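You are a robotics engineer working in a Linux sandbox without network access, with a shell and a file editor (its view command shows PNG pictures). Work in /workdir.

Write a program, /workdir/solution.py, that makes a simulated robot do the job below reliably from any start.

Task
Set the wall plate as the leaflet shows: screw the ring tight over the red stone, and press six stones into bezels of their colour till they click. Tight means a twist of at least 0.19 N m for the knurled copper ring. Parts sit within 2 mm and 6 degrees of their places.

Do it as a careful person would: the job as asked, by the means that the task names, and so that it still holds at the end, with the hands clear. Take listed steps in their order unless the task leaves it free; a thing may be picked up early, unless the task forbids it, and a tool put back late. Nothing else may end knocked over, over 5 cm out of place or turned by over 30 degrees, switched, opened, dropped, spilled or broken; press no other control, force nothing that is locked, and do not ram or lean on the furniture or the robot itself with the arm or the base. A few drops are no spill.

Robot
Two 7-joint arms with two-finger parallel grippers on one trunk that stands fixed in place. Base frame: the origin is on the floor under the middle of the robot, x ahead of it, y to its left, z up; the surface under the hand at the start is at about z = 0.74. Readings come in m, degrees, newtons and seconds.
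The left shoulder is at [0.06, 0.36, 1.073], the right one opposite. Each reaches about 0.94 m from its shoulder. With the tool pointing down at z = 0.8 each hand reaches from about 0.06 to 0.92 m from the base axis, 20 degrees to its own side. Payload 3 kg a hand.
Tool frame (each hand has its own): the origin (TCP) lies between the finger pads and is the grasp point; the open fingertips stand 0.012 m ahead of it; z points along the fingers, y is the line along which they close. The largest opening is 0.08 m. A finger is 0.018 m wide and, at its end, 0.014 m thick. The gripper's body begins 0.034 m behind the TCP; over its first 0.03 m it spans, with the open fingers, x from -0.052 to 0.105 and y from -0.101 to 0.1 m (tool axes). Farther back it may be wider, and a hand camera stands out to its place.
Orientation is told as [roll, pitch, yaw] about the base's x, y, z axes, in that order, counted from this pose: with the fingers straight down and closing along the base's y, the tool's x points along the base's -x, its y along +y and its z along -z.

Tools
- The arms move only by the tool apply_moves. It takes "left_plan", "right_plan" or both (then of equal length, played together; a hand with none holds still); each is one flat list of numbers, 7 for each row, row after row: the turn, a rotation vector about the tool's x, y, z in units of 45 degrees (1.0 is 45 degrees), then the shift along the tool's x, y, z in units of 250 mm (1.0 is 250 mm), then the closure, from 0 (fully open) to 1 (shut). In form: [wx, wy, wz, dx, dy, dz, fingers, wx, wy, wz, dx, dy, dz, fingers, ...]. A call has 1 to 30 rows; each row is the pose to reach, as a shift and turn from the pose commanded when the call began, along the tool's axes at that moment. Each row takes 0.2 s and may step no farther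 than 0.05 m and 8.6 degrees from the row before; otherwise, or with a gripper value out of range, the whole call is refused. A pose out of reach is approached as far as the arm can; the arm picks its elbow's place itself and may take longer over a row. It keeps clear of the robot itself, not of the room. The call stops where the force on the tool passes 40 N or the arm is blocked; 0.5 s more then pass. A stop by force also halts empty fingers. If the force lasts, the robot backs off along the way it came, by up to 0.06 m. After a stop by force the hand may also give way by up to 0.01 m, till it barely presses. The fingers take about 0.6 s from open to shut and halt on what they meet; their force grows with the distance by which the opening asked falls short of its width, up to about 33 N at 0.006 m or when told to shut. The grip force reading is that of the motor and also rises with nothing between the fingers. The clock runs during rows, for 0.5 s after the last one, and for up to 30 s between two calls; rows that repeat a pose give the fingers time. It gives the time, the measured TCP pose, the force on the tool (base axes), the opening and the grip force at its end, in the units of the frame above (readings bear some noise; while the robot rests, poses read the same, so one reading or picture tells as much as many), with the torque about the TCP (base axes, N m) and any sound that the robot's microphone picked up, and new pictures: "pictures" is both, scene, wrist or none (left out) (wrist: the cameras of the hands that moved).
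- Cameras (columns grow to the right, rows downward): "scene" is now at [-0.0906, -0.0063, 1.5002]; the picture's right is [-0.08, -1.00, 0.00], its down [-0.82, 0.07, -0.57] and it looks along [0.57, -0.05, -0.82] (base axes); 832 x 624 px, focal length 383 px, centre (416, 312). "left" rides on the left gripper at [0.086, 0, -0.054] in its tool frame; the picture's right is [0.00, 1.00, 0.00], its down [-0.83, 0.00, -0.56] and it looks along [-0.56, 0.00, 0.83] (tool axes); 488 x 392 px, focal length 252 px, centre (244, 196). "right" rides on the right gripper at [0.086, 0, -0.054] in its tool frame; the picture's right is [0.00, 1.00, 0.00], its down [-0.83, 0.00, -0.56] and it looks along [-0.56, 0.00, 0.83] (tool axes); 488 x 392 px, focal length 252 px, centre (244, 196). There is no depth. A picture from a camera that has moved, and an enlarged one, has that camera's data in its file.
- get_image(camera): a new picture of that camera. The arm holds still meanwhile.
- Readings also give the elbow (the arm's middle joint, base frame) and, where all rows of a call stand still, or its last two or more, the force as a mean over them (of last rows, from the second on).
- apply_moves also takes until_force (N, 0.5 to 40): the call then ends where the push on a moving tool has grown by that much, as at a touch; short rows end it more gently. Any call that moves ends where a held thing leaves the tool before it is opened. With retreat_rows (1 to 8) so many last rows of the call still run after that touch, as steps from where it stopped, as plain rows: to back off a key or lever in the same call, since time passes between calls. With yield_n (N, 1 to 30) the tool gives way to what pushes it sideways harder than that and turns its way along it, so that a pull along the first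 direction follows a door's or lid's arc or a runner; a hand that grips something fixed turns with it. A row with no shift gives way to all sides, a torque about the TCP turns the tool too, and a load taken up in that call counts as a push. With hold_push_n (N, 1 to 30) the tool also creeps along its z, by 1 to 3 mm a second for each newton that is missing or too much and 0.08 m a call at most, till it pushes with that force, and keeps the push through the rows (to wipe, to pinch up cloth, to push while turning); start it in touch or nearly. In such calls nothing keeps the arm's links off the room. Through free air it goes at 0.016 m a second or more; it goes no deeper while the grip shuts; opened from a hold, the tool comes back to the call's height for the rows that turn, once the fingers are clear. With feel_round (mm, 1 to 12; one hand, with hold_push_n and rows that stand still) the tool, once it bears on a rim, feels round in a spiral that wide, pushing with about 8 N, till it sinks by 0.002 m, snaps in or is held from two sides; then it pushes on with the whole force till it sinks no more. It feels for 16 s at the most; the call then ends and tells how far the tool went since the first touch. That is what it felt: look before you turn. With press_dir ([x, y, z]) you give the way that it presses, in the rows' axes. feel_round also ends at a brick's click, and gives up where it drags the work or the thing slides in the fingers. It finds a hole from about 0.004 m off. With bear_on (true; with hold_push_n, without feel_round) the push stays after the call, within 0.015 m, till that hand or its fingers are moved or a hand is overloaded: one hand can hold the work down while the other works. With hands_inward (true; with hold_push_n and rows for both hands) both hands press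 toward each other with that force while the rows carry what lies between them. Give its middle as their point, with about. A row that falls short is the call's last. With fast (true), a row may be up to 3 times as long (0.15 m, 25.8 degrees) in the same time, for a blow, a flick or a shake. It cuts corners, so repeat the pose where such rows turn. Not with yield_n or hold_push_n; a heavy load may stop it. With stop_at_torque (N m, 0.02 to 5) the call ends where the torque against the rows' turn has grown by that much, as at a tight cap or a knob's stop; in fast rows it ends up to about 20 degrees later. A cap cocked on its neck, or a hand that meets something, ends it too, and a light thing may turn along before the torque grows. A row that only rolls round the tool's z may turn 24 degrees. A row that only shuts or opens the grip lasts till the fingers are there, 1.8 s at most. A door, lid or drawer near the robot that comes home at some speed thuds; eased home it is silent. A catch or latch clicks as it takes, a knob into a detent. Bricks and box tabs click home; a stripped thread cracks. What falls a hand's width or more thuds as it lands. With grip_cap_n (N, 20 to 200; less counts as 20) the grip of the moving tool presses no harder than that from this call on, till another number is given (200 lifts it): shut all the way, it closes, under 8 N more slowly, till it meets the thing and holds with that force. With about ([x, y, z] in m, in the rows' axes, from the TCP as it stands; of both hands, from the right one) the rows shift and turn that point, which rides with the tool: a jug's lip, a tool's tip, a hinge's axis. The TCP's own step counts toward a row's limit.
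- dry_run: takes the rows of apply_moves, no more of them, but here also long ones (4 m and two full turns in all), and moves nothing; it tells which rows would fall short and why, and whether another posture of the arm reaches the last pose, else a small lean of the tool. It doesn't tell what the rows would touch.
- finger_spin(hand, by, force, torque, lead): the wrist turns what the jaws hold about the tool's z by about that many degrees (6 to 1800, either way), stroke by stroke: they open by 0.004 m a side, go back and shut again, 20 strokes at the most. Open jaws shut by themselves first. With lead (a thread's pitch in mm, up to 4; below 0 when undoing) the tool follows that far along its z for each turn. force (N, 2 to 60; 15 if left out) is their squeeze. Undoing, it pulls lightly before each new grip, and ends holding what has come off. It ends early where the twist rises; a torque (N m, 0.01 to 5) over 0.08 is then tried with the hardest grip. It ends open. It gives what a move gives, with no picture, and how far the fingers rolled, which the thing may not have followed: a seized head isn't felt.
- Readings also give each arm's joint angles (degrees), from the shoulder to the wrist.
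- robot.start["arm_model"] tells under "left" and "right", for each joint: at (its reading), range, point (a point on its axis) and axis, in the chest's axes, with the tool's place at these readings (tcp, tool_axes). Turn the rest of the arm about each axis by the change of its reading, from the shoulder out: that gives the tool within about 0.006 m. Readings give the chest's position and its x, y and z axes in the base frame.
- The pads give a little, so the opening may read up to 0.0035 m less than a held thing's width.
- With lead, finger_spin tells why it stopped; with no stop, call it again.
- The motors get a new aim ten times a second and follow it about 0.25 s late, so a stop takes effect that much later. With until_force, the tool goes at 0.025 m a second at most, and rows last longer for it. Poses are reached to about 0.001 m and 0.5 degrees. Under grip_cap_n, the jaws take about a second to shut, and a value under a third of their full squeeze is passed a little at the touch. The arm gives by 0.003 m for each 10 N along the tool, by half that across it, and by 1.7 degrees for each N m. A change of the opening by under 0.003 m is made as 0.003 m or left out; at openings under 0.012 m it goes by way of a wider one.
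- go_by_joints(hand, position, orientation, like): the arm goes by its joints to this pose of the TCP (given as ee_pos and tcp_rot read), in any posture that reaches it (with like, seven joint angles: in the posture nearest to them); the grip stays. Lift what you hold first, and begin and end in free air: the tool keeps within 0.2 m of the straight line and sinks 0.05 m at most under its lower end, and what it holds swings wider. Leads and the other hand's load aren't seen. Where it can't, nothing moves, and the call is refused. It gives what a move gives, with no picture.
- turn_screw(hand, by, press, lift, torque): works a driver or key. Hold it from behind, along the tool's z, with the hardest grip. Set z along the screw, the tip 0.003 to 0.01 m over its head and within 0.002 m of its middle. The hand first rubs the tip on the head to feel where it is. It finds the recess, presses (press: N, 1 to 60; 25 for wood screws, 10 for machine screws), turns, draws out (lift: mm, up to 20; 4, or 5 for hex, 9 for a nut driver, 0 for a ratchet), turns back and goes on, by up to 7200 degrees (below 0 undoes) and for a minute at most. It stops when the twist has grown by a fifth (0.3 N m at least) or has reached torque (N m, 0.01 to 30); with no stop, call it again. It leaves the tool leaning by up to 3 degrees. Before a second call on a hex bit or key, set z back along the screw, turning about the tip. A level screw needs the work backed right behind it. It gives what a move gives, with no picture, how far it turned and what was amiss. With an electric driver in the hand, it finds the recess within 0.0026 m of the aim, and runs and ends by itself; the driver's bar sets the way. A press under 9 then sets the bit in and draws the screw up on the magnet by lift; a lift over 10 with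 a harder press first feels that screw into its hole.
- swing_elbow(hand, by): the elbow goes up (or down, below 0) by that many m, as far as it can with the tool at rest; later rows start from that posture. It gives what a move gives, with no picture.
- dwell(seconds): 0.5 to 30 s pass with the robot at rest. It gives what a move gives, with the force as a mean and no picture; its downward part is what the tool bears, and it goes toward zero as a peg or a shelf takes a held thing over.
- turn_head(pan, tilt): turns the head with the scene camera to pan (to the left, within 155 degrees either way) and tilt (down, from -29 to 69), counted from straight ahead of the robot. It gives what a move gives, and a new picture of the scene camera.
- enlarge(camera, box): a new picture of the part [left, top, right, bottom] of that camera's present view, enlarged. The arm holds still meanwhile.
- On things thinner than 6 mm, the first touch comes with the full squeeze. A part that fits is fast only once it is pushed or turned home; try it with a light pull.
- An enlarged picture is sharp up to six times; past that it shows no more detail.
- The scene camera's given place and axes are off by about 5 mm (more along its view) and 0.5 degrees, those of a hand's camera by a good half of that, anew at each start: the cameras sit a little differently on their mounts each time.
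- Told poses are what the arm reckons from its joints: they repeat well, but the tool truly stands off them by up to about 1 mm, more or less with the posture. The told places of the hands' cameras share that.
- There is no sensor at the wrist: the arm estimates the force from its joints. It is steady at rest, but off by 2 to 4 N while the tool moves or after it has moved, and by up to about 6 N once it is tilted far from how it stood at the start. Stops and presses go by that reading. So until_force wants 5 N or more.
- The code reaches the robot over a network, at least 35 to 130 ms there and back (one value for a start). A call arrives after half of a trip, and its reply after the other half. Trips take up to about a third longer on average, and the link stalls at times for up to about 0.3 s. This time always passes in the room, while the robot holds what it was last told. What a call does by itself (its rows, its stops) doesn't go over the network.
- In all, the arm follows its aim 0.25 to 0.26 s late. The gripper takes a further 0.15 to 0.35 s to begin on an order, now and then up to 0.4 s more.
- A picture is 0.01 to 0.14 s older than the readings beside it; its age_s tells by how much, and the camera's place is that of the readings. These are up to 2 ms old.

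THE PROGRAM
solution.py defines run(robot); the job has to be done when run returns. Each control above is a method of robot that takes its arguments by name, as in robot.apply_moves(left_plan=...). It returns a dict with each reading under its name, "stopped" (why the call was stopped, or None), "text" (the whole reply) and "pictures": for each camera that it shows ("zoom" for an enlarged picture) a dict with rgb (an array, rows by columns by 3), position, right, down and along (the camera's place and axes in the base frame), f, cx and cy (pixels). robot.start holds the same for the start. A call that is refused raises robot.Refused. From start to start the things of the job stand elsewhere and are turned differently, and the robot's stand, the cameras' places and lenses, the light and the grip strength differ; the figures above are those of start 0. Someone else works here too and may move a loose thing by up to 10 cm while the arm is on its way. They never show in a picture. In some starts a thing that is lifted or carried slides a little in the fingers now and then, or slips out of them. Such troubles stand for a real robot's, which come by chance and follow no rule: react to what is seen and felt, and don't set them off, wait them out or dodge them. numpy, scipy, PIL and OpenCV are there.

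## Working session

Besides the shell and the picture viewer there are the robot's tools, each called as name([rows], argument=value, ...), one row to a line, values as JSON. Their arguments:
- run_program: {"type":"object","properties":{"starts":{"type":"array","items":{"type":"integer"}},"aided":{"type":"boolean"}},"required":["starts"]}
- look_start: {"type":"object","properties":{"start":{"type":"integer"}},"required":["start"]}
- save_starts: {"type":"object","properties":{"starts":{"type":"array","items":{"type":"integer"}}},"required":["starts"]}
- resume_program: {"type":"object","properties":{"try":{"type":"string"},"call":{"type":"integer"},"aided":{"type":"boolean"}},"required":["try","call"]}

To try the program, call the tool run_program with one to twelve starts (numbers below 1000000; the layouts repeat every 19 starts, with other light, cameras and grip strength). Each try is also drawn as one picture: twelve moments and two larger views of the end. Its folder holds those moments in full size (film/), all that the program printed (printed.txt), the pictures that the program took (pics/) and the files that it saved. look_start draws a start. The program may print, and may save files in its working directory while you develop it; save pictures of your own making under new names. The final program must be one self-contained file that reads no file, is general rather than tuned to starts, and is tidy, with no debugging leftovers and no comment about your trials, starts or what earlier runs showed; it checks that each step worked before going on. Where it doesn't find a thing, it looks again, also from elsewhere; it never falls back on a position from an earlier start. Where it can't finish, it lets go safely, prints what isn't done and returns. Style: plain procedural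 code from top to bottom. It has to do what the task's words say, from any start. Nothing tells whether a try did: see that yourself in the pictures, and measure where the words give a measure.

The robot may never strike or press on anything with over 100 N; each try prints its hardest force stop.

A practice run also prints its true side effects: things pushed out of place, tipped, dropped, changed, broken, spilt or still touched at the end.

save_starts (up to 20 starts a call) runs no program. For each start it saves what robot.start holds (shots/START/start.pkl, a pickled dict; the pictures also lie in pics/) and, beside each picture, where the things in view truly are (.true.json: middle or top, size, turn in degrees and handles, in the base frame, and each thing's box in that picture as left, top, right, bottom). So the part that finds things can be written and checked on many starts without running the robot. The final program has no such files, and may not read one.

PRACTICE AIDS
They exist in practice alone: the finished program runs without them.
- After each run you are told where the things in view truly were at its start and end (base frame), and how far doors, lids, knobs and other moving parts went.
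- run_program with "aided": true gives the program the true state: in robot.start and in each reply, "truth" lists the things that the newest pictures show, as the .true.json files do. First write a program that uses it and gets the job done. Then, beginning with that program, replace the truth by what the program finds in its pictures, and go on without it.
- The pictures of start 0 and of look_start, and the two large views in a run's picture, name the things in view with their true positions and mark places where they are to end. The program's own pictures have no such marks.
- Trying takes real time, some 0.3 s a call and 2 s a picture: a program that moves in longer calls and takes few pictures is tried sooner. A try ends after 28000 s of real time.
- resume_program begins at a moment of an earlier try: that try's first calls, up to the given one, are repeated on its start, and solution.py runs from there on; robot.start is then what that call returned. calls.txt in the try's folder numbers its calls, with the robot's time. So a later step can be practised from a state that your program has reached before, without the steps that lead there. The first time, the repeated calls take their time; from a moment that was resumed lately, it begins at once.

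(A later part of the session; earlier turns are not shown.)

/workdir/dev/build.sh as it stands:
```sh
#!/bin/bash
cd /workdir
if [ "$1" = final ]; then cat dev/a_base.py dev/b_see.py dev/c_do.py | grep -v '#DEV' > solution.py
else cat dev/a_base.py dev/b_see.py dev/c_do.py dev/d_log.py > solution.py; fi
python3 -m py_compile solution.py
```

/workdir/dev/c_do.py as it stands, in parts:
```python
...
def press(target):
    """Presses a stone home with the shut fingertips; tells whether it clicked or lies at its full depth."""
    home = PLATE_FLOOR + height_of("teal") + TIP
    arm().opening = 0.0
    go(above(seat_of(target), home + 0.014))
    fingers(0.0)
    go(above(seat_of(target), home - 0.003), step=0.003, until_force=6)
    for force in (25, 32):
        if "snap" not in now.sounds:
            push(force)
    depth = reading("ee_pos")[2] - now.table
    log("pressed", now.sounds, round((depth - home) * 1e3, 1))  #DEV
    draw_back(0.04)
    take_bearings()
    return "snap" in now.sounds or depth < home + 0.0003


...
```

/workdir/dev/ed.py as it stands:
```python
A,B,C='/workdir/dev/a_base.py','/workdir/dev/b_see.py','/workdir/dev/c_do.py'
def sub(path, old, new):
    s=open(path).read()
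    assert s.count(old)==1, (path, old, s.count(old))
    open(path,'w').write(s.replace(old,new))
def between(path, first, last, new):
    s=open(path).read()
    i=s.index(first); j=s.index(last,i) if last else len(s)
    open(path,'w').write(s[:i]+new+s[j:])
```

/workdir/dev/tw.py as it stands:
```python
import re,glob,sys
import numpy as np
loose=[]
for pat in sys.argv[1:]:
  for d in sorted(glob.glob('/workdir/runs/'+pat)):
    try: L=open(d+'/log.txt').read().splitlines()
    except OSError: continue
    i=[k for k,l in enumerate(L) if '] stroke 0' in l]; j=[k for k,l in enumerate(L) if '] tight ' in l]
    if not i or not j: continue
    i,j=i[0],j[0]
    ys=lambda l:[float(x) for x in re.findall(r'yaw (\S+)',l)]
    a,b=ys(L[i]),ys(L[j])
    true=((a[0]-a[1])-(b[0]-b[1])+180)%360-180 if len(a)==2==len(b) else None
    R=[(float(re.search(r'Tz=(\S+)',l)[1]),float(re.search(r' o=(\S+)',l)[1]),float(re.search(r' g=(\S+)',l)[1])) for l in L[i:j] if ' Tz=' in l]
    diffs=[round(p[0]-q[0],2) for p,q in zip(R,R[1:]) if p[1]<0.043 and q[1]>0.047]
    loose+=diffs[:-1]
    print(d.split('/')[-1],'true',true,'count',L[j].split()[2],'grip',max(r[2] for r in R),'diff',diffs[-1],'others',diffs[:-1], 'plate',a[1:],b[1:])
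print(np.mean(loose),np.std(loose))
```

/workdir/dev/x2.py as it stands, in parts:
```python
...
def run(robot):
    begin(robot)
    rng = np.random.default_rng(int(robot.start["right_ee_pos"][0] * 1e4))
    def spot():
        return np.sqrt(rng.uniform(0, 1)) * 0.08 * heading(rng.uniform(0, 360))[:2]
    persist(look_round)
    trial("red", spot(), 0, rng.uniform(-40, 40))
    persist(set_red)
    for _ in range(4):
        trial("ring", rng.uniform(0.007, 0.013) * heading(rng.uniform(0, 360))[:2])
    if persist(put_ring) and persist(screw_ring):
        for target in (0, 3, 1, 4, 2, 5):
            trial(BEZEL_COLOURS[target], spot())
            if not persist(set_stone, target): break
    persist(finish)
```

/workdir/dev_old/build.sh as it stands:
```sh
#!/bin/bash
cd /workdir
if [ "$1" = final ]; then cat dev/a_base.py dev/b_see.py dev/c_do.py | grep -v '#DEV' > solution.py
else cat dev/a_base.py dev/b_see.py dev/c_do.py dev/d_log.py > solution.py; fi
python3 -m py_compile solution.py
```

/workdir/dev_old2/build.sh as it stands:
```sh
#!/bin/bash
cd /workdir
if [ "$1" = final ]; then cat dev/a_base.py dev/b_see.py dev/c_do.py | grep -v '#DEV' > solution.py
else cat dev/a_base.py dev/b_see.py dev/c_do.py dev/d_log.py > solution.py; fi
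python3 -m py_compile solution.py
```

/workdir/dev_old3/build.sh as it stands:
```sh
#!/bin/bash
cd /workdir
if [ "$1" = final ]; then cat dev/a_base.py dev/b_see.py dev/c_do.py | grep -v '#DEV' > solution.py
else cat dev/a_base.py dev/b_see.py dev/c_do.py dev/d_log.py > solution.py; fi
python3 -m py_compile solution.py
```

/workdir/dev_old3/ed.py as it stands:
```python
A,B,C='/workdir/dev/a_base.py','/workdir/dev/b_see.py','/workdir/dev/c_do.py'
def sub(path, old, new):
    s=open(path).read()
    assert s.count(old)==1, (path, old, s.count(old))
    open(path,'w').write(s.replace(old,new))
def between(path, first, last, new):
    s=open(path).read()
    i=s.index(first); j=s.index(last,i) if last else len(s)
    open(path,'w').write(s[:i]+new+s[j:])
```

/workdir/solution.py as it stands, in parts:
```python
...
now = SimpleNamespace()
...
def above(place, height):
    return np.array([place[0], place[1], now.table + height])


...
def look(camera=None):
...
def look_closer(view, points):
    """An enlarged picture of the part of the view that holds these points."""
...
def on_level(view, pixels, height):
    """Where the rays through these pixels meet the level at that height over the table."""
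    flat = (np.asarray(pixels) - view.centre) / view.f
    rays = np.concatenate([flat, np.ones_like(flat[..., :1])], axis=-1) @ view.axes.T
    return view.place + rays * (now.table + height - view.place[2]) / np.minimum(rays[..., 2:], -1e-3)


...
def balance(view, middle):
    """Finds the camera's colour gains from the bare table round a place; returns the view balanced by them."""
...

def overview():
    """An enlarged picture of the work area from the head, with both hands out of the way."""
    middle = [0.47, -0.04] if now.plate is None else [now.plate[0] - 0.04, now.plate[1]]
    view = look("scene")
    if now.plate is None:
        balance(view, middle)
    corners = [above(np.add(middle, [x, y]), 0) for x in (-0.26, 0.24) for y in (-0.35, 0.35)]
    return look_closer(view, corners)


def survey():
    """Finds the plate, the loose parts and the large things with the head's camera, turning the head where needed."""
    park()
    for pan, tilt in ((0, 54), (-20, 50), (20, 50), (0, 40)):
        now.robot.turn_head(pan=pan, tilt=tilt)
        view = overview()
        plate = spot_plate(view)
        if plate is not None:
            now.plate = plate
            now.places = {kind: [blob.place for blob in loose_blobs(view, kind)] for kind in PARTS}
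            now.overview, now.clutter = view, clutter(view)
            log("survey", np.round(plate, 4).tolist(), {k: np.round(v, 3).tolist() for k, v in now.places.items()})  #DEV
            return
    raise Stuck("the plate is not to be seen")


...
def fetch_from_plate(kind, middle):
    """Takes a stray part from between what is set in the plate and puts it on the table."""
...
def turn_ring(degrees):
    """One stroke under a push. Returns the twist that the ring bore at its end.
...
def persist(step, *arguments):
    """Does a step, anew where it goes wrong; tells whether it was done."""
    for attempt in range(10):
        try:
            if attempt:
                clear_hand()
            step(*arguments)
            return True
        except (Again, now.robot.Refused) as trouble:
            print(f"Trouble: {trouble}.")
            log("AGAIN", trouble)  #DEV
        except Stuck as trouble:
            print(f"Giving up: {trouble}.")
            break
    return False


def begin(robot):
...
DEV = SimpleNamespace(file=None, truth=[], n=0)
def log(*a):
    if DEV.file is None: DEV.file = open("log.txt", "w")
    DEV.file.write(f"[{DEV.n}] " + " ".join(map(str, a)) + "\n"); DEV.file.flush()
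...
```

```bash
cd /workdir && python3 dev/tw.py '023_*' | cut -c1-70; python3 dev/sum.py '023_*'; for d in runs/023_*; do grep '\] stroke' $d/log.txt | tail -12 | sed -E 's/TRUE \[[^]]*\] d=\[[^]]*\]//g; s/tilt 0//g; s/yaw//g' | awk '{printf "%s/%s ", $5,$6}'; echo; done
```

```text
023_start1 true 17.0 count 1130 grip 23.0 diff 0.28 others [0.01, 0.0,
023_start13 true 16.0 count 1097 grip 41.4 diff 0.44 others [0.01, 0.0
023_start15 true 15.0 count 1140 grip 26.6 diff 0.32 others [0.03, 0.0
023_start17 true 17.0 count 1155 grip 22.6 diff 0.39 others [0.04, 0.0
0.047317073170731715 0.06596467606980759
== 023_start1 grip 23.0 
   low 6.9 10.7 | pressed  | ring  160:0.01 320:0.0 480:0.02 640:0.03 800:0.02 960:0.02 1080:-0.01 1093:0.13 1106:0.23 1118:0.17 1130:0.28 1137:0.3 1150:0.14 1160:0.28 1172:0.18 1184:0.35 1197:0.19 1209:0.35 1222:0.19 1234:0.4 1247:0.2
== 023_start13 grip 41.6 
   low 6.7 15.6 | pressed  | ring  160:0.01 320:0.02 479:0.02 639:0.02 799:0.03 959:-0.01 1080:0.09 1092:0.26 1097:0.44 1101:0.57 1107:0.51 1112:0.48 1116:0.32 1129:0.44 1133:0.18 1139:0.51 1147:0.29 1160:0.46 1164:0.25
== 023_start15 grip 26.6 
   low 7.3 10.6 | pressed  | ring  160:0.03 320:0.01 480:0.03 641:-0.01 800:-0.01 960:0.0 1080:0.02 1093:0.01 1106:0.0 1119:0.05 1131:0.16 1140:0.32 1152:0.24 1165:0.01 1177:0.26 1190:0.01 1203:0.26 1215:0.03 1222:0.41 1234:0.12 1246:0.44 1251:0.28
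== 023_start17 grip 22.6 
   low 6.6 10.2 | pressed  | ring  160:0.04 320:0.04 480:0.03 639:0.03 799:0.02 959:0.0 1080:0.02 1092:0.04 1106:0.05 1118:0.12 1130:0.19 1143:0.01 1155:0.39 1168:0.11 1180:0.37 1193:0.15 1205:0.38 1218:0.14 1230:0.42 1243:0.14 1255:0.38 1268:0.17 1280:0.33
159.0/-87.0 155.0/-87.0 152.0/-87.0 150.0/-87.0 150.0/-87.0 150.0/-87.0 149.0/-87.0 149.0/-87.0 149.0/-87.0 149.0/-87.0 148.0/-87.0 148.0/-87.0 
134.0/76.0 122.0/76.0 116.0/75.0 112.0/76.0 106.0/73.0 103.0/70.0 103.0/70.0 103.0/70.0 100.0/67.0 94.0/61.0 86.0/54.0 77.0/45.0 
-33.0/-1.0 -42.0/-1.0 -49.0/-1.0 -52.0/-1.0 -52.0/-1.0 -54.0/-1.0 -54.0/-1.0 -54.0/-1.0 -54.0/-1.0 -54.0/-1.0 -55.0/-1.0 -55.0/-1.0 
-19.0/-164.0 -20.0/-164.0 -23.0/-164.0 -24.0/-164.0 -24.0/-164.0 -25.0/-164.0 -25.0/-164.0 -25.0/-164.0 -26.0/-164.0 -26.0/-164.0 -26.0/-164.0 -27.0/-164.0 
```

```bash
cd /workdir && dev/build.sh && cat >> solution.py <<'EOF'

def run(robot):
    begin(robot)
    for step in (look_round, set_red):
        persist(step)
    fetch_from_plate("red", above(now.plate, 0.02))
    now.places["red"] = []
    log("AGAIN red taken off")
    persist(put_ring)
    turn_ring(160); turn_ring(160); turn_ring(-160)
    persist(screw_ring)
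    persist(finish)
EOF
```

```text
(no output)
```

run_program(starts=[2], aided=true)

```text
start 2: the program ran to its end; ended at 327 s after 257 calls; force stops 0; side effects: none; picture: runs/024_start2/film.png
truly, at the start (base frame, m): engraved wall plate middle [0.447, 0.001, 0.748], turned -92.0 degrees; large red stone middle [0.355, 0.159, 0.752], turned 134.0 degrees; teal stone middle [0.275, 0.14, 0.749], turned 30.0 degrees; blue stone middle [0.369, -0.123, 0.749], turned 26.0 degrees; green stone middle [0.326, 0.085, 0.749], turned 143.0 degrees; teal stone middle [0.281, 0.037, 0.749], turned -176.0 degrees; blue stone middle [0.537, -0.176, 0.749], turned -114.0 degrees; green stone middle [0.368, -0.176, 0.749], turned -45.0 degrees; knurled copper ring middle [0.316, -0.097, 0.746], turned -7.0 degrees; white stone middle [0.555, 0.115, 0.749], turned -90.0 degrees; round brass pill case middle [0.61, 0.24, 0.749], turned -90.0 degrees; wall plate leaflet middle [0.7, -0.01, 0.873], turned -89.0 degrees; polish flask middle [0.625, -0.317, 0.787], turned -90.0 degrees; brown mailer right inner wall middle [0.38, 0.264, 0.741], turned to -0.0 degrees (shut 90.0, open 0.0); brown mailer right back ear middle [0.46, 0.343, 0.741], turned to 0.0 degrees (shut 90.0, open 0.0); brown mailer right lid wing middle [0.542, 0.351, 0.741], turned to 0.0 degrees (shut 90.0, open 0.0)
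truly, at the end (base frame, m): engraved wall plate middle [0.446, 0.001, 0.748], turned -91.0 degrees; large red stone middle [0.446, 0.001, 0.759], turned 164.0 degrees; teal stone middle [0.275, 0.14, 0.749], turned 30.0 degrees; blue stone middle [0.369, -0.123, 0.749], turned 26.0 degrees; green stone middle [0.326, 0.085, 0.749], turned 143.0 degrees; teal stone middle [0.281, 0.037, 0.749], turned -176.0 degrees; blue stone middle [0.537, -0.176, 0.749], turned -114.0 degrees; green stone middle [0.368, -0.176, 0.749], turned -45.0 degrees; knurled copper ring middle [0.446, 0.001, 0.753], turned -28.0 degrees; brown mailer left outer wall middle [0.38, 0.559, 0.741], turned to -0.0 degrees (shut 90.0, open 0.0); brown mailer left wall top middle [0.38, 0.593, 0.741], turned to -0.0 degrees (shut 90.0, open 0.0); brown mailer left inner wall middle [0.38, 0.626, 0.741], turned to -0.0 degrees (shut 90.0, open 0.0); polishing caddy middle [0.42, -0.447, 0.758], turned -90.0 degrees; brown mailer front wall middle [0.298, 0.445, 0.741], turned to 0.0 degrees (shut 90.0, open 0.0); brown mailer middle [0.38, 0.445, 0.741], turned -90.0 degrees; brown mailer left back ear middle [0.46, 0.548, 0.741], turned to 0.0 degrees (shut 90.0, open 0.0)
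truly, parts that move: brown mailer right inner wall turns from 90 (shut) to 0 (open) degrees: -0 at the start, -0 to -0 on the way, -0 at the end; brown mailer right back ear turns from 90 (shut) to 0 (open) degrees: 0 at the start, 0 to 0 on the way, 0 at the end; brown mailer right lid wing turns from 90 (shut) to 0 (open) degrees: 0 at the start, 0 to 0 on the way, 0 at the end; brown mailer right wall top turns from 90 (shut) to 0 (open) degrees: -0 at the start, -0 to -0 on the way, -0 at the end; brown mailer left front ear turns from 90 (shut) to 0 (open) degrees: -0 at the start, -0 to -0 on the way, -0 at the end; brown mailer left outer wall turns from 90 (shut) to 0 (open) degrees: -0 at the start, -0 to -0 on the way, -0 at the end; brown mailer left wall top turns from 90 (shut) to 0 (open) degrees: -0 at the start, -0 to -0 on the way, -0 at the end; brown mailer left inner wall turns from 90 (shut) to 0 (open) degrees: -0 at the start, -0 to -0 on the way, -0 at the end
Trouble: the red stone had left the socket.
Trouble: the ring part has moved.
The ring bears a twist of 0.36 N m.
```

```bash
cd /workdir && python3 dev/tw.py '024_*' | cut -c1-70; python3 dev/sum.py '024_*'; grep -h '] stands' runs/024_*/log.txt; dev/build.sh && cat dev/x2.py >> solution.py && sed -i 's/^        for target in (0, 3, 1, 4, 2, 5):$/        for target in ():/; s/if persist(put_ring) and persist(screw_ring)/if persist(screw_ring)/' solution.py && tail -12 solution.py
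```

```text
024_start2 true 18.0 count 1103 grip 32.4 diff 0.36 others [0.02, 0.02
0.034999999999999996 0.058694122363316746
== 024_start2 grip 32.5 
   [65] AGAIN red taken off 
   [134] AGAIN the red stone had left the socket 
   [140] AGAIN the ring part has moved 
   low 6.8 10.2 7.0 10.5 | pressed  | ring  160:0.02 320:0.02 160:-0.05 320:0.02 480:0.03 641:0.01 801:0.03 961:0.01 1080:0.07 1093:0.19 1103:0.36
[44] stands red 0.92
[81] stands red 0.0
[134] stands red 0.92
[158] stands red 0.99
    def spot():
        return np.sqrt(rng.uniform(0, 1)) * 0.08 * heading(rng.uniform(0, 360))[:2]
    persist(look_round)
    trial("red", spot(), 0, rng.uniform(-40, 40))
    persist(set_red)
    for _ in range(4):
        trial("ring", rng.uniform(0.007, 0.013) * heading(rng.uniform(0, 360))[:2])
    if persist(screw_ring):
        for target in ():
            trial(BEZEL_COLOURS[target], spot())
            if not persist(set_stone, target): break
    persist(finish)
```

run_program(starts=[3,10], aided=true)

```text
start 3: the program ran to its end; ended at 635 s after 456 calls; force stops 0; side effects: none; picture: runs/025_start3/film.png
truly, at the start (base frame, m): engraved wall plate middle [0.485, -0.02, 0.748], turned -90.0 degrees; large red stone middle [0.362, 0.122, 0.752], turned 83.0 degrees; teal stone middle [0.339, 0.075, 0.749], turned -38.0 degrees; blue stone middle [0.532, -0.178, 0.749], turned -70.0 degrees; green stone middle [0.38, 0.047, 0.749], turned 1.0 degrees; teal stone middle [0.559, -0.131, 0.749], turned 1.0 degrees; blue stone middle [0.283, -0.05, 0.749], turned 93.0 degrees; green stone middle [0.411, -0.128, 0.749], turned -13.0 degrees; knurled copper ring middle [0.32, -0.11, 0.746], turned 75.0 degrees; yellow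 stone middle [0.485, -0.155, 0.749], turned -90.0 degrees; polish flask middle [0.625, -0.317, 0.787], turned -90.0 degrees; rouge stick middle [0.625, -0.397, 0.775], turned -90.0 degrees; round brass pill case middle [0.61, 0.24, 0.749], turned -90.0 degrees; wall plate leaflet middle [0.736, -0.015, 0.873], turned -92.0 degrees; brown mailer right back ear middle [0.46, 0.343, 0.741], turned to 0.0 degrees (shut 90.0, open 0.0); white stone middle [0.555, 0.115, 0.749], turned -90.0 degrees
truly, at the end (base frame, m): engraved wall plate middle [0.489, -0.022, 0.748], turned -94.0 degrees; large red stone middle [0.489, -0.022, 0.759], turned 27.0 degrees; teal stone middle [0.339, 0.075, 0.749], turned -38.0 degrees; blue stone middle [0.532, -0.178, 0.749], turned -70.0 degrees; green stone middle [0.38, 0.047, 0.749], turned 1.0 degrees; teal stone middle [0.559, -0.131, 0.749], turned 1.0 degrees; blue stone middle [0.283, -0.05, 0.749], turned 93.0 degrees; green stone middle [0.411, -0.128, 0.749], turned -13.0 degrees; knurled copper ring middle [0.489, -0.022, 0.753], turned -26.0 degrees; brown mailer left outer wall middle [0.38, 0.559, 0.741], turned to -0.0 degrees (shut 90.0, open 0.0); brown mailer left wall top middle [0.38, 0.593, 0.741], turned to -0.0 degrees (shut 90.0, open 0.0); brown mailer left inner wall middle [0.38, 0.626, 0.741], turned to -0.0 degrees (shut 90.0, open 0.0); polishing caddy middle [0.42, -0.447, 0.758], turned -90.0 degrees; brown mailer front wall middle [0.298, 0.445, 0.741], turned to 0.0 degrees (shut 90.0, open 0.0); brown mailer middle [0.38, 0.445, 0.741], turned -90.0 degrees; brown mailer left back ear middle [0.46, 0.548, 0.741], turned to 0.0 degrees (shut 90.0, open 0.0)
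truly, parts that move: brown mailer right back ear turns from 90 (shut) to 0 (open) degrees: 0 at the start, 0 to 0 on the way, 0 at the end; brown mailer right inner wall turns from 90 (shut) to 0 (open) degrees: -0 at the start, -0 to -0 on the way, -0 at the end; brown mailer left front ear turns from 90 (shut) to 0 (open) degrees: -0 at the start, -0 to -0 on the way, -0 at the end; brown mailer left outer wall turns from 90 (shut) to 0 (open) degrees: -0 at the start, -0 to -0 on the way, -0 at the end; brown mailer left wall top turns from 90 (shut) to 0 (open) degrees: -0 at the start, -0 to -0 on the way, -0 at the end; brown mailer left inner wall turns from 90 (shut) to 0 (open) degrees: -0 at the start, -0 to -0 on the way, -0 at the end; brown mailer front wall turns from 90 (shut) to 0 (open) degrees: 0 at the start, 0 to 0 on the way, 0 at the end; brown mailer left back ear turns from 90 (shut) to 0 (open) degrees: 0 at the start, 0 to 0 on the way, 0 at the end
Trouble: the ring part binds on the plate.
Trouble: the ring part binds on the plate.
Trouble: the ring part binds on the plate.
The ring bears a twist of 0.26 N m.

start 10: the program ran to its end; ended at 437 s after 333 calls; force stops 0; side effects: none; picture: runs/025_start10/film.png
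truly, at the start (base frame, m): engraved wall plate middle [0.462, -0.036, 0.748], turned 178.0 degrees; large red stone middle [0.365, -0.191, 0.752], turned -5.0 degrees; teal stone middle [0.466, -0.191, 0.749], turned 80.0 degrees; blue stone middle [0.422, 0.084, 0.749], turned 0.0 degrees; green stone middle [0.343, 0.109, 0.749], turned -10.0 degrees; teal stone middle [0.296, 0.113, 0.749], turned -138.0 degrees; blue stone middle [0.309, -0.023, 0.749], turned 25.0 degrees; green stone middle [0.473, 0.076, 0.749], turned 57.0 degrees; knurled copper ring middle [0.54, 0.167, 0.746], turned -89.0 degrees; polish flask middle [0.625, -0.317, 0.787], turned -90.0 degrees; white stone middle [0.555, 0.115, 0.749], turned -90.0 degrees; round brass pill case middle [0.61, 0.24, 0.749], turned -90.0 degrees; rouge stick middle [0.625, -0.397, 0.775], turned -90.0 degrees; wall plate leaflet middle [0.714, -0.02, 0.873], turned -90.0 degrees; brown mailer right lid wing middle [0.542, 0.351, 0.741], turned to 0.0 degrees (shut 90.0, open 0.0); brown mailer right inner wall middle [0.38, 0.264, 0.741], turned to -0.0 degrees (shut 90.0, open 0.0)
truly, at the end (base frame, m): engraved wall plate middle [0.464, -0.036, 0.748], turned 174.0 degrees; large red stone middle [0.41, 0.041, 0.752], turned -125.0 degrees; teal stone middle [0.466, -0.191, 0.749], turned 80.0 degrees; blue stone middle [0.422, 0.084, 0.749], turned 0.0 degrees; green stone middle [0.343, 0.109, 0.749], turned -10.0 degrees; teal stone middle [0.296, 0.113, 0.749], turned -138.0 degrees; blue stone middle [0.309, -0.023, 0.749], turned 25.0 degrees; green stone middle [0.473, 0.076, 0.749], turned 57.0 degrees; knurled copper ring middle [0.41, 0.062, 0.76], turned -1.0 degrees; brown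 mailer left outer wall middle [0.38, 0.559, 0.741], turned to -0.0 degrees (shut 90.0, open 0.0); brown mailer left wall top middle [0.38, 0.593, 0.741], turned to -0.0 degrees (shut 90.0, open 0.0); brown mailer left inner wall middle [0.38, 0.626, 0.741], turned to -0.0 degrees (shut 90.0, open 0.0); polishing caddy middle [0.42, -0.447, 0.758], turned -90.0 degrees; brown mailer front wall middle [0.298, 0.445, 0.741], turned to 0.0 degrees (shut 90.0, open 0.0); brown mailer middle [0.38, 0.445, 0.741], turned -90.0 degrees; brown mailer left back ear middle [0.46, 0.548, 0.741], turned to 0.0 degrees (shut 90.0, open 0.0)
truly, parts that move: brown mailer right lid wing turns from 90 (shut) to 0 (open) degrees: 0 at the start, 0 to 0 on the way, 0 at the end; brown mailer right inner wall turns from 90 (shut) to 0 (open) degrees: -0 at the start, -0 to -0 on the way, -0 at the end; brown mailer right wall top turns from 90 (shut) to 0 (open) degrees: -0 at the start, -0 to -0 on the way, -0 at the end; brown mailer left front ear turns from 90 (shut) to 0 (open) degrees: -0 at the start, -0 to -0 on the way, -0 at the end; brown mailer left outer wall turns from 90 (shut) to 0 (open) degrees: -0 at the start, -0 to -0 on the way, -0 at the end; brown mailer left wall top turns from 90 (shut) to 0 (open) degrees: -0 at the start, -0 to -0 on the way, -0 at the end; brown mailer left inner wall turns from 90 (shut) to 0 (open) degrees: -0 at the start, -0 to -0 on the way, -0 at the end; brown mailer front wall turns from 90 (shut) to 0 (open) degrees: 0 at the start, 0 to 0 on the way, 0 at the end
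Trouble: the ring part slipped.
Trouble: the ring part has moved.
Trouble: the ring part has moved.
Trouble: the ring part has moved.
Trouble: the ring part has moved.
Trouble: the ring part has moved.
Trouble: the ring part has moved.
Trouble: the ring part has moved.
Trouble: the ring part has moved.
Trouble: the ring part has moved.
Trouble: the ring part has moved.
```

```bash
cd /workdir && cat > dev/t.py <<'EOF'
from ed import *
sub(C, "for force in (25, 32):", "for force in (13, 19, 25, 32):")
EOF
python3 dev/t.py && dev/build.sh
```

```text
(no output)
```

run_program(starts=[25,26,27,28])

```text
start 25: the program ran to its end; ended at 358 s after 305 calls; force stops 0; side effects: none; picture: runs/026_start25/film.png
truly, at the start (base frame, m): engraved wall plate middle [0.451, 0.017, 0.748], turned 161.0 degrees; large red stone middle [0.34, 0.185, 0.752], turned -110.0 degrees; teal stone middle [0.531, 0.163, 0.749], turned 82.0 degrees; blue stone middle [0.601, -0.193, 0.749], turned -169.0 degrees; green stone middle [0.45, -0.154, 0.749], turned -120.0 degrees; teal stone middle [0.301, -0.061, 0.749], turned 97.0 degrees; blue stone middle [0.388, 0.171, 0.749], turned 46.0 degrees; green stone middle [0.497, -0.163, 0.749], turned 163.0 degrees; knurled copper ring middle [0.351, -0.144, 0.746], turned 145.0 degrees; brown mailer right inner wall middle [0.43, 0.264, 0.741], turned to -0.0 degrees (shut 90.0, open 0.0); yellow stone middle [0.535, -0.155, 0.749], turned -90.0 degrees; brown mailer right back ear middle [0.51, 0.343, 0.741], turned to 0.0 degrees (shut 90.0, open 0.0); brown mailer right wall top middle [0.43, 0.297, 0.741], turned to -0.0 degrees (shut 90.0, open 0.0); brown mailer right outer wall middle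 [0.43, 0.331, 0.741], turned to -0.0 degrees (shut 90.0, open 0.0); brown mailer right lid wing middle [0.592, 0.351, 0.741], turned to 0.0 degrees (shut 90.0, open 0.0); round brass pill case middle [0.66, 0.24, 0.749], turned -90.0 degrees
truly, at the end (base frame, m): engraved wall plate middle [0.451, 0.016, 0.748], turned 161.0 degrees; large red stone middle [0.451, 0.016, 0.759], turned -140.0 degrees; teal stone middle [0.402, 0.033, 0.756], turned 82.0 degrees; blue stone middle [0.49, 0.051, 0.756], turned 136.0 degrees; green stone middle [0.441, 0.067, 0.756], turned -165.0 degrees; teal stone middle [0.5, 0.0, 0.756], turned 98.0 degrees; blue stone middle [0.412, -0.018, 0.756], turned 60.0 degrees; green stone middle [0.461, -0.035, 0.756], turned 127.0 degrees; knurled copper ring middle [0.451, 0.016, 0.753], turned -169.0 degrees; brown mailer left front ear middle [0.349, 0.548, 0.741], turned to -0.0 degrees (shut 90.0, open 0.0); brown mailer left outer wall middle [0.43, 0.559, 0.741], turned to -0.0 degrees (shut 90.0, open 0.0); brown mailer left wall top middle [0.43, 0.593, 0.741], turned to -0.0 degrees (shut 90.0, open 0.0); brown mailer front wall middle [0.348, 0.445, 0.741], turned to 0.0 degrees (shut 90.0, open 0.0); brown mailer left inner wall middle [0.43, 0.626, 0.741], turned to -0.0 degrees (shut 90.0, open 0.0); polishing caddy middle [0.47, -0.447, 0.758], turned -90.0 degrees; brown mailer middle [0.43, 0.445, 0.741], turned -90.0 degrees
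truly, parts that move: brown mailer right inner wall turns from 90 (shut) to 0 (open) degrees: -0 at the start, -0 to -0 on the way, -0 at the end; brown mailer right back ear turns from 90 (shut) to 0 (open) degrees: 0 at the start, 0 to 0 on the way, 0 at the end; brown mailer right wall top turns from 90 (shut) to 0 (open) degrees: -0 at the start, -0 to -0 on the way, -0 at the end; brown mailer right outer wall turns from 90 (shut) to 0 (open) degrees: -0 at the start, -0 to -0 on the way, -0 at the end; brown mailer right lid wing turns from 90 (shut) to 0 (open) degrees: 0 at the start, 0 to 0 on the way, 0 at the end; brown mailer right front ear turns from 90 (shut) to 0 (open) degrees: -0 at the start, -0 to -0 on the way, -0 at the end; brown mailer left front ear turns from 90 (shut) to 0 (open) degrees: -0 at the start, -0 to -0 on the way, -0 at the end; brown mailer left outer wall turns from 90 (shut) to 0 (open) degrees: -0 at the start, -0 to -0 on the way, -0 at the end
The ring bears a twist of 0.29 N m.
Done.

start 26: the program ran to its end; ended at 424 s after 333 calls; force stops 1, the hardest at 40 N; side effects: none; picture: runs/026_start26/film.png
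truly, at the start (base frame, m): engraved wall plate middle [0.444, -0.121, 0.748], turned -75.0 degrees; large red stone middle [0.311, -0.169, 0.752], turned -179.0 degrees; teal stone middle [0.393, 0.007, 0.749], turned 171.0 degrees; blue stone middle [0.29, -0.123, 0.749], turned 169.0 degrees; green stone middle [0.555, 0.072, 0.749], turned 104.0 degrees; teal stone middle [0.244, -0.265, 0.749], turned -109.0 degrees; blue stone middle [0.432, 0.044, 0.749], turned -179.0 degrees; green stone middle [0.309, -0.293, 0.749], turned 46.0 degrees; knurled copper ring middle [0.37, 0.061, 0.746], turned -115.0 degrees; yellow stone middle [0.485, -0.255, 0.749], turned -90.0 degrees; round brass pill case middle [0.61, 0.14, 0.749], turned -90.0 degrees; brown mailer right lid wing middle [0.542, 0.251, 0.741], turned to 0.0 degrees (shut 90.0, open 0.0); brown mailer right back ear middle [0.46, 0.243, 0.741], turned to 0.0 degrees (shut 90.0, open 0.0); brown mailer lid middle [0.542, 0.345, 0.741], turned to -0.0 degrees (shut 90.0, open 0.0); brown mailer tuck flap middle [0.619, 0.345, 0.741], turned to -0.0 degrees (shut 90.0, open 0.0); mailer leaflet middle [0.794, 0.385, 0.873], turned -90.0 degrees
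truly, at the end (base frame, m): engraved wall plate middle [0.444, -0.121, 0.748], turned -75.0 degrees; large red stone middle [0.443, -0.121, 0.759], turned -168.0 degrees; teal stone middle [0.43, -0.071, 0.756], turned 131.0 degrees; blue stone middle [0.393, -0.107, 0.756], turned 168.0 degrees; green stone middle [0.48, -0.084, 0.756], turned 123.0 degrees; teal stone middle [0.457, -0.171, 0.756], turned -149.0 degrees; blue stone middle [0.494, -0.134, 0.756], turned 110.0 degrees; green stone middle [0.407, -0.158, 0.756], turned 127.0 degrees; knurled copper ring middle [0.444, -0.121, 0.753], turned -114.0 degrees; polishing caddy middle [0.42, -0.547, 0.758], turned -90.0 degrees; brown mailer left inner wall middle [0.38, 0.526, 0.741], turned to -0.0 degrees (shut 90.0, open 0.0); brown mailer left wall top middle [0.38, 0.493, 0.741], turned to -0.0 degrees (shut 90.0, open 0.0); brown mailer left front ear middle [0.299, 0.448, 0.741], turned to -0.0 degrees (shut 90.0, open 0.0); brown mailer left outer wall middle [0.38, 0.459, 0.741], turned to -0.0 degrees (shut 90.0, open 0.0); brown mailer left back ear middle [0.46, 0.448, 0.741], turned to 0.0 degrees (shut 90.0, open 0.0); brown mailer front wall middle [0.298, 0.345, 0.741], turned to 0.0 degrees (shut 90.0, open 0.0)
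truly, parts that move: brown mailer right lid wing turns from 90 (shut) to 0 (open) degrees: 0 at the start, 0 to 0 on the way, 0 at the end; brown mailer right back ear turns from 90 (shut) to 0 (open) degrees: 0 at the start, 0 to 0 on the way, 0 at the end; brown mailer lid turns from 90 (shut) to 0 (open) degrees: -0 at the start, -0 to -0 on the way, -0 at the end; brown mailer tuck flap turns from 90 (shut) to 0 (open) degrees: -0 at the start, -0 to -0 on the way, -0 at the end; brown mailer right wall top turns from 90 (shut) to 0 (open) degrees: -0 at the start, -0 to -0 on the way, -0 at the end; brown mailer right outer wall turns from 90 (shut) to 0 (open) degrees: -0 at the start, -0 to -0 on the way, -0 at the end; brown mailer right inner wall turns from 90 (shut) to 0 (open) degrees: -0 at the start, -0 to -0 on the way, -0 at the end; brown mailer left inner wall turns from 90 (shut) to 0 (open) degrees: -0 at the start, -0 to -0 on the way, -0 at the end
The ring bears a twist of 0.44 N m.
Done.

start 27: the program ran to its end; ended at 373 s after 314 calls; force stops 0; side effects: none; picture: runs/026_start27/film.png
truly, at the start (base frame, m): engraved wall plate middle [0.468, 0.052, 0.748], turned -93.0 degrees; large red stone middle [0.383, 0.199, 0.752], turned 176.0 degrees; teal stone middle [0.348, -0.016, 0.749], turned -23.0 degrees; blue stone middle [0.326, 0.183, 0.749], turned -51.0 degrees; green stone middle [0.312, -0.066, 0.749], turned 133.0 degrees; teal stone middle [0.298, 0.086, 0.749], turned -164.0 degrees; blue stone middle [0.312, 0.046, 0.749], turned 101.0 degrees; green stone middle [0.343, -0.114, 0.749], turned -125.0 degrees; knurled copper ring middle [0.495, 0.228, 0.746], turned -79.0 degrees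; brown mailer right lid wing middle [0.542, 0.401, 0.741], turned to 0.0 degrees (shut 90.0, open 0.0); brown mailer right back ear middle [0.46, 0.393, 0.741], turned to 0.0 degrees (shut 90.0, open 0.0); round brass pill case middle [0.61, 0.29, 0.749], turned -90.0 degrees; brown mailer lid middle [0.542, 0.495, 0.741], turned to -0.0 degrees (shut 90.0, open 0.0); brown mailer tuck flap middle [0.619, 0.495, 0.741], turned to -0.0 degrees (shut 90.0, open 0.0); brown mailer back wall middle [0.462, 0.495, 0.741], turned to -0.0 degrees (shut 90.0, open 0.0); yellow stone middle [0.485, -0.105, 0.749], turned -90.0 degrees
truly, at the end (base frame, m): engraved wall plate middle [0.551, 0.028, 0.748], turned -95.0 degrees; large red stone middle [0.551, 0.028, 0.759], turned 95.0 degrees; teal stone middle [0.546, -0.024, 0.756], turned 27.0 degrees; blue stone middle [0.593, -0.002, 0.756], turned -91.0 degrees; green stone middle [0.504, 0.006, 0.756], turned 164.0 degrees; teal stone middle [0.555, 0.079, 0.756], turned -94.0 degrees; blue stone middle [0.508, 0.057, 0.756], turned 120.0 degrees; green stone middle [0.598, 0.049, 0.756], turned -32.0 degrees; knurled copper ring middle [0.551, 0.028, 0.753], turned -121.0 degrees; brown mailer front wall middle [0.298, 0.495, 0.741], turned to 0.0 degrees (shut 90.0, open 0.0); brown mailer left outer wall middle [0.38, 0.609, 0.741], turned to -0.0 degrees (shut 90.0, open 0.0); brown mailer middle [0.38, 0.495, 0.741], turned -90.0 degrees; brown mailer left wall top middle [0.38, 0.643, 0.741], turned to -0.0 degrees (shut 90.0, open 0.0); brown mailer left inner wall middle [0.38, 0.676, 0.741], turned to -0.0 degrees (shut 90.0, open 0.0); polishing caddy middle [0.42, -0.397, 0.758], turned -90.0 degrees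; brown mailer left back ear middle [0.46, 0.598, 0.741], turned to 0.0 degrees (shut 90.0, open 0.0)
truly, parts that move: brown mailer right lid wing turns from 90 (shut) to 0 (open) degrees: 0 at the start, 0 to 0 on the way, 0 at the end; brown mailer right back ear turns from 90 (shut) to 0 (open) degrees: 0 at the start, 0 to 0 on the way, 0 at the end; brown mailer lid turns from 90 (shut) to 0 (open) degrees: -0 at the start, -0 to -0 on the way, -0 at the end; brown mailer tuck flap turns from 90 (shut) to 0 (open) degrees: -0 at the start, -0 to -0 on the way, -0 at the end; brown mailer back wall turns from 90 (shut) to 0 (open) degrees: -0 at the start, -0 to -0 on the way, -0 at the end; brown mailer right outer wall turns from 90 (shut) to 0 (open) degrees: -0 at the start, -0 to -0 on the way, -0 at the end; brown mailer right wall top turns from 90 (shut) to 0 (open) degrees: -0 at the start, -0 to -0 on the way, -0 at the end; brown mailer right inner wall turns from 90 (shut) to 0 (open) degrees: -0 at the start, -0 to -0 on the way, -0 at the end
Trouble: the plate is not where it was.
The ring bears a twist of 0.32 N m.
Trouble: the blue part slid between the fingers.
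Done.

start 28: the program ran to its end; ended at 379 s after 320 calls; force stops 1, the hardest at 40 N; side effects: none; picture: runs/026_start28/film.png
truly, at the start (base frame, m): engraved wall plate middle [0.549, -0.082, 0.748], turned -94.0 degrees; large red stone middle [0.433, 0.074, 0.752], turned -63.0 degrees; teal stone middle [0.43, -0.02, 0.749], turned 2.0 degrees; blue stone middle [0.363, -0.045, 0.749], turned -76.0 degrees; green stone middle [0.306, 0.012, 0.749], turned -100.0 degrees; teal stone middle [0.389, 0.006, 0.749], turned -92.0 degrees; blue stone middle [0.49, -0.201, 0.749], turned -70.0 degrees; green stone middle [0.589, -0.211, 0.749], turned 149.0 degrees; knurled copper ring middle [0.342, -0.17, 0.746], turned -59.0 degrees; white stone middle [0.605, 0.065, 0.749], turned -90.0 degrees; yellow stone middle [0.535, -0.205, 0.749], turned -90.0 degrees; brown mailer right inner wall middle [0.43, 0.214, 0.741], turned to -0.0 degrees (shut 90.0, open 0.0); round brass pill case middle [0.66, 0.19, 0.749], turned -90.0 degrees; polish flask middle [0.675, -0.367, 0.787], turned -90.0 degrees; brown mailer right wall top middle [0.43, 0.247, 0.741], turned to -0.0 degrees (shut 90.0, open 0.0); brown mailer right back ear middle [0.51, 0.293, 0.741], turned to 0.0 degrees (shut 90.0, open 0.0)
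truly, at the end (base frame, m): engraved wall plate middle [0.551, -0.081, 0.748], turned -92.0 degrees; large red stone middle [0.551, -0.081, 0.759], turned -32.0 degrees; teal stone middle [0.553, -0.029, 0.756], turned 57.0 degrees; blue stone middle [0.595, -0.109, 0.756], turned -67.0 degrees; green stone middle [0.597, -0.057, 0.756], turned -100.0 degrees; teal stone middle [0.549, -0.133, 0.756], turned -37.0 degrees; blue stone middle [0.507, -0.053, 0.756], turned -21.0 degrees; green stone middle [0.505, -0.105, 0.756], turned 155.0 degrees; knurled copper ring middle [0.551, -0.081, 0.753], turned -80.0 degrees; brown mailer left front ear middle [0.349, 0.498, 0.741], turned to -0.0 degrees (shut 90.0, open 0.0); brown mailer left inner wall middle [0.43, 0.576, 0.741], turned to -0.0 degrees (shut 90.0, open 0.0); brown mailer left wall top middle [0.43, 0.543, 0.741], turned to -0.0 degrees (shut 90.0, open 0.0); brown mailer left outer wall middle [0.43, 0.509, 0.741], turned to -0.0 degrees (shut 90.0, open 0.0); polishing caddy middle [0.47, -0.497, 0.758], turned -90.0 degrees; brown mailer front wall middle [0.348, 0.395, 0.741], turned to 0.0 degrees (shut 90.0, open 0.0); brown mailer middle [0.43, 0.395, 0.741], turned -90.0 degrees
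truly, parts that move: brown mailer right inner wall turns from 90 (shut) to 0 (open) degrees: -0 at the start, -0 to -0 on the way, -0 at the end; brown mailer right wall top turns from 90 (shut) to 0 (open) degrees: -0 at the start, -0 to -0 on the way, -0 at the end; brown mailer right back ear turns from 90 (shut) to 0 (open) degrees: 0 at the start, 0 to 0 on the way, 0 at the end; brown mailer right outer wall turns from 90 (shut) to 0 (open) degrees: -0 at the start, -0 to -0 on the way, -0 at the end; brown mailer left front ear turns from 90 (shut) to 0 (open) degrees: -0 at the start, -0 to -0 on the way, -0 at the end; brown mailer left inner wall turns from 90 (shut) to 0 (open) degrees: -0 at the start, -0 to -0 on the way, -0 at the end; brown mailer left wall top turns from 90 (shut) to 0 (open) degrees: -0 at the start, -0 to -0 on the way, -0 at the end; brown mailer left outer wall turns from 90 (shut) to 0 (open) degrees: -0 at the start, -0 to -0 on the way, -0 at the end
The ring bears a twist of 0.57 N m.
Trouble: the blue part slid between the fingers.
Done.
```

```bash
cd /workdir && python3 dev/sum.py '026_*' | sed -E 's/ 160:.* 9[0-9][0-9]:[-0-9.]*//'; for d in runs/026_*; do grep "hold_push_n': \(13\|19\|25\|32\)" $d/log.txt | sed -E "s/.*F=\[[^,]*, [^,]*, ([^]]*)\].*'hold_push_n': ([0-9]*)\}( \{'heard': '(.*)'\})?.*/\2:\1\4/" | tr '\n' ' '; echo; done
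```

```text
== 026_start25 grip 25.5 
   low 6.7 10.6 7.9 8.2 8.1 8.5 8.2 10.4 | pressed snap -0.4,snap -0.3,snap -0.5,snap -0.2,snap -0.3,snap -0.2 | ring  1080:0.02 1093:0.03 1106:0.04 1119:0.16 1131:0.29
== 026_start26 grip 25.7 left
   [244]   . t=312.4 r n=5 p=[0.3928, -0.1069, 0.7782] r=[-0.2, old_push_n': 19} {'heard': 'snap'} stopped in row 2 (right hand): the force on the tool passed its limit at 40
   low 14.1 10.6 9.7 8.8 8.2 8.2 8.1 10.1 | pressed snap -0.3,snap -0.3,snap 0.1,snap -0.0,snap -0.1,snap -0.2 | ring  1080:0.03 1093:0.04 1106:0.07 1118:0.28 1130:0.44
== 026_start27 grip 45.7 
   [17] AGAIN the plate is not where it was 
   slide [0.23, -0.37, 0.85] [203] in hand [ 1.29 -0.37] 0.83  opening 0.0178
   [203] AGAIN the blue part slid between the fingers 
   low 13.7 10.4 8.2 8.1 8.0 8.1 8.0 7.8 | pressed snap -0.5,snap -0.8,snap -0.6,snap -0.7,snap -0.5,snap -0.9 | ring  1080:0.09 1092:0.32
== 026_start28 grip 43.6 
   [167]   . t=213.5 r n=5 p=[0.5482, -0.1326, 0.7789] r=[0.0,  old_push_n': 13} {'heard': 'snap'} stopped in row 3 (right hand): the force on the tool passed its limit at 40
   slide [-0.48, 0.23, 0.85] [207] in hand [1.61 0.13] 0.9  opening 0.0177
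   [207] AGAIN the blue part slid between the fingers 
   low 7.2 10.2 10.3 8.0 10.0 9.5 8.4 8.6 | pressed snap 0.0,snap -0.5,snap -0.6,snap -0.9,snap -0.4,snap -0.5 | ring  1080:0.05 1092:0.25 1105:0.12 1113:0.57
13:13.0snap 13:16.5snap 13:14.0snap 13:13.0snap 13:12.7 19:18.3snap 13:13.6snap 
13:12.4snap 13:13.2 19:16.8snap 13:13.6 19:1.0snap 13:11.9 19:17.3snap 13:14.5 19:19.1snap 13:12.1snap 
13:12.2 19:20.3snap 13:12.8 19:19.3snap 13:13.6snap 13:11.9snap 13:12.9 19:19.1snap 13:13.8 19:20.0snap 
13:-0.5snap 13:12.0snap 13:13.0 19:19.9 25:24.8snap 13:12.0 19:17.4snap 13:12.4 19:21.5snap 13:12.8snap 
```

```bash
cd /workdir && for r in 012 013 014 015 018 019 026; do echo "$r presses $(cat runs/${r}_*/log.txt | grep -c '] pressed') stops $(cat runs/${r}_*/log.txt | grep -c 'passed its')"; done; grep -h -B3 -A1 'passed its' runs/026_*/log.txt runs/019_*/log.txt runs/015_*/log.txt | sed -E "s/ e=\[[^]]*\]//; s/p=\[[^,]*, [^,]*, /z=/; s/r=\[[^]]*\]//; s/'hold_push_n'/P/" | cut -c1-200
```

```text
012 presses 18 stops 2
013 presses 40 stops 2
014 presses 0 stops 0
015 presses 54 stops 1
018 presses 6 stops 0
019 presses 36 stops 1
026 presses 24 stops 2
[241]   . t=307.8 r n=2 z=0.792]  F=[-0.2, 0.6, 0.0] Tz=0.04 o=0.0 g=19.2   
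[242]   . t=309.7 r n=7 z=0.779]  F=[0.1, 0.1, 0.5] Tz=-0.08 o=0.0 g=19.8 {'until_force': 6}  stopped in row 7 (right hand): the force on the tool changed by as much as 
[243]   . t=311.3 r n=5 z=0.7787]  F=[-2.3, -2.0, 13.6] Tz=-0.09 o=0.0 g=19.7 {P: 13}  
[244]   . t=312.4 r n=5 z=0.7782]  F=[0.0, -0.2, 1.0] Tz=-0.14 o=0.0 g=19.8 {P: 19} {'heard': 'snap'} stopped in row 2 (right hand): the force on the tool passed its limit at 40
[244] pressed snap 0.1
--
[164]   . t=209.5 r n=2 z=0.7933]  F=[0.5, -1.9, 0.2] Tz=0.18 o=0.0 g=30.3   
[165]   . t=210.5 r n=2 z=0.7933]  F=[0.5, -1.8, 0.3] Tz=0.17 o=0.0 g=30.4   
[166]   . t=212.4 r n=7 z=0.7798]  F=[0.6, -0.8, 0.7] Tz=0.08 o=0.0 g=30.1 {'until_force': 6}  stopped in row 7 (right hand): the force on the tool changed by as much as 
[167]   . t=213.5 r n=5 z=0.7789]  F=[0.1, -0.4, -0.5] Tz=0.01 o=0.01 g=0.0 {P: 13} {'heard': 'snap'} stopped in row 3 (right hand): the force on the tool passed its limit at 40
[167] pressed snap 0.0
--
[279]   . t=345.0 r n=2 z=0.7922]  F=[0.7, 0.0, -0.1] Tz=0.17 o=0.0 g=23.2   
[280]   . t=346.0 r n=2 z=0.7922]  F=[0.8, -0.1, -0.1] Tz=0.17 o=0.0 g=23.0   
[281]   . t=347.9 r n=7 z=0.7793]  F=[0.2, -0.4, 0.5] Tz=0.02 o=0.0 g=22.8 {'until_force': 6}  stopped in row 6 (right hand): the force on the tool changed by as much as 
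[282]   . t=349.1 r n=5 z=0.7781]  F=[1.2, -0.2, 0.5] Tz=0.2 o=0.0099 g=0.1 {P: 25} {'heard': 'snap'} stopped in row 3 (right hand): the force on the tool passed its limit at 40
[282] pressed snap -0.3
--
[235]   . t=295.0 r n=2 z=0.7918]  F=[-0.2, -1.7, 0.7] Tz=-0.07 o=0.0 g=33.4   
[236]   . t=296.0 r n=2 z=0.7919]  F=[-0.1, -1.7, 0.7] Tz=-0.08 o=0.0 g=32.9   
[237]   . t=297.8 r n=7 z=0.7791]  F=[0.0, -0.2, 0.9] Tz=-0.11 o=0.0 g=32.9 {'until_force': 6}  stopped in row 6 (right hand): the force on the tool changed by as much as 
[238]   . t=298.9 r n=5 z=0.7783]  F=[0.5, -0.3, 0.2] Tz=-0.13 o=0.0 g=0.1 {P: 25} {'heard': 'snap'} stopped in row 3 (right hand): the force on the tool passed its limit at 40
[238] pressed snap 0.0
```

```bash
cd /workdir && cat > dev/t.py <<'EOF'
from ed import *
sub(C, "for force in (13, 19, 25, 32):", "for force in (20, 26, 32):")
sub(C, "except (Again, now.robot.Refused) as trouble:", "except (Again, now.robot.Refused, ValueError, IndexError) as trouble:")
between(B, 'def overview():', 'def survey():', '''def overview():
    """An enlarged picture from the head: round the plate, or round where the head looks while the plate is unknown."""
    view = look("scene")
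    if now.plate is None:
        middle = on_level(view, view.centre, 0)
        balance(view, middle)
    else:
        middle = above(now.plate, 0) - [0.04, 0, 0]
    return look_closer(view, [middle + [x, y, 0] for x in (-0.26, 0.24) for y in (-0.35, 0.35)])


''')
EOF
python3 dev/t.py && dev/build.sh final && awk 'length>120{print FILENAME": "FNR": "$0}' solution.py; python3 -m pyflakes solution.py 2>&1 | head; python3 - <<'EOF'
import ast,re
s=open('/workdir/solution.py').read(); t=ast.parse(s)
names=[n.name for n in t.body if isinstance(n,(ast.FunctionDef,ast.ClassDef))]+[n.targets[0].id for n in t.body if isinstance(n,ast.Assign)]
print([n for n in names if len(re.findall(r'\b'+n+r'\b',s))<2])
print([a for a in set(re.findall(r'now\.(\w+)',s)) if len(re.findall(r'now\.'+a+r'\b',s))<2])
print([n.name for n in t.body if isinstance(n,ast.FunctionDef) and not ast.get_docstring(n)])
print(len(s.splitlines()), re.findall(r'log\w*\(|truth|DEV|open\(',s))
EOF
```

```text
solution.py: 42:     "red": dict(outline=[(13.2, 0), (14, 1.2), (14, 9), (11.6, 15), (11.1, 18), (10.2, 20.5), (8, 22.5), (5.5, 23.8), (0, 25)],
solution.py: 204:     view = SimpleNamespace(rgb=rgb.astype(np.float32), picture=picture, camera=camera, told_place=np.array(picture["position"]),
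solution.py: 490:         return np.concatenate([np.ravel(off), v[:3] * 0.2 / 0.004, v[3:6] * 0.2 / 0.006, [(v[8] - now.plate[2]) * 0.05]])
solution.py: 833:     spots = [above(view.tool, 0) + [x, y, 0] for x in np.arange(-0.05, 0.051, 0.01) for y in np.arange(-0.08, 0.081, 0.01)]
python3.13: No module named pyflakes
['run']
[]
['heading', 'down', 'above', 'apart', 'reading', 'arm', 'push', 'fingers', 'draw_back', 'mounted', 'look', 'project', 'inside', 'sample', 'circle', 'colour_mask', 'table_mask', 'bezel_place', 'match_plate', 'measure_discs', 'shows_colour', 'radius_of', 'height_of', 'holding', 'look_at_held', 'foot_height', 'set_red', 'put_ring', 'set_stone', 'begin', 'look_round', 'finish', 'run']
1140 ['logyEx(', 'logyEx(']
```

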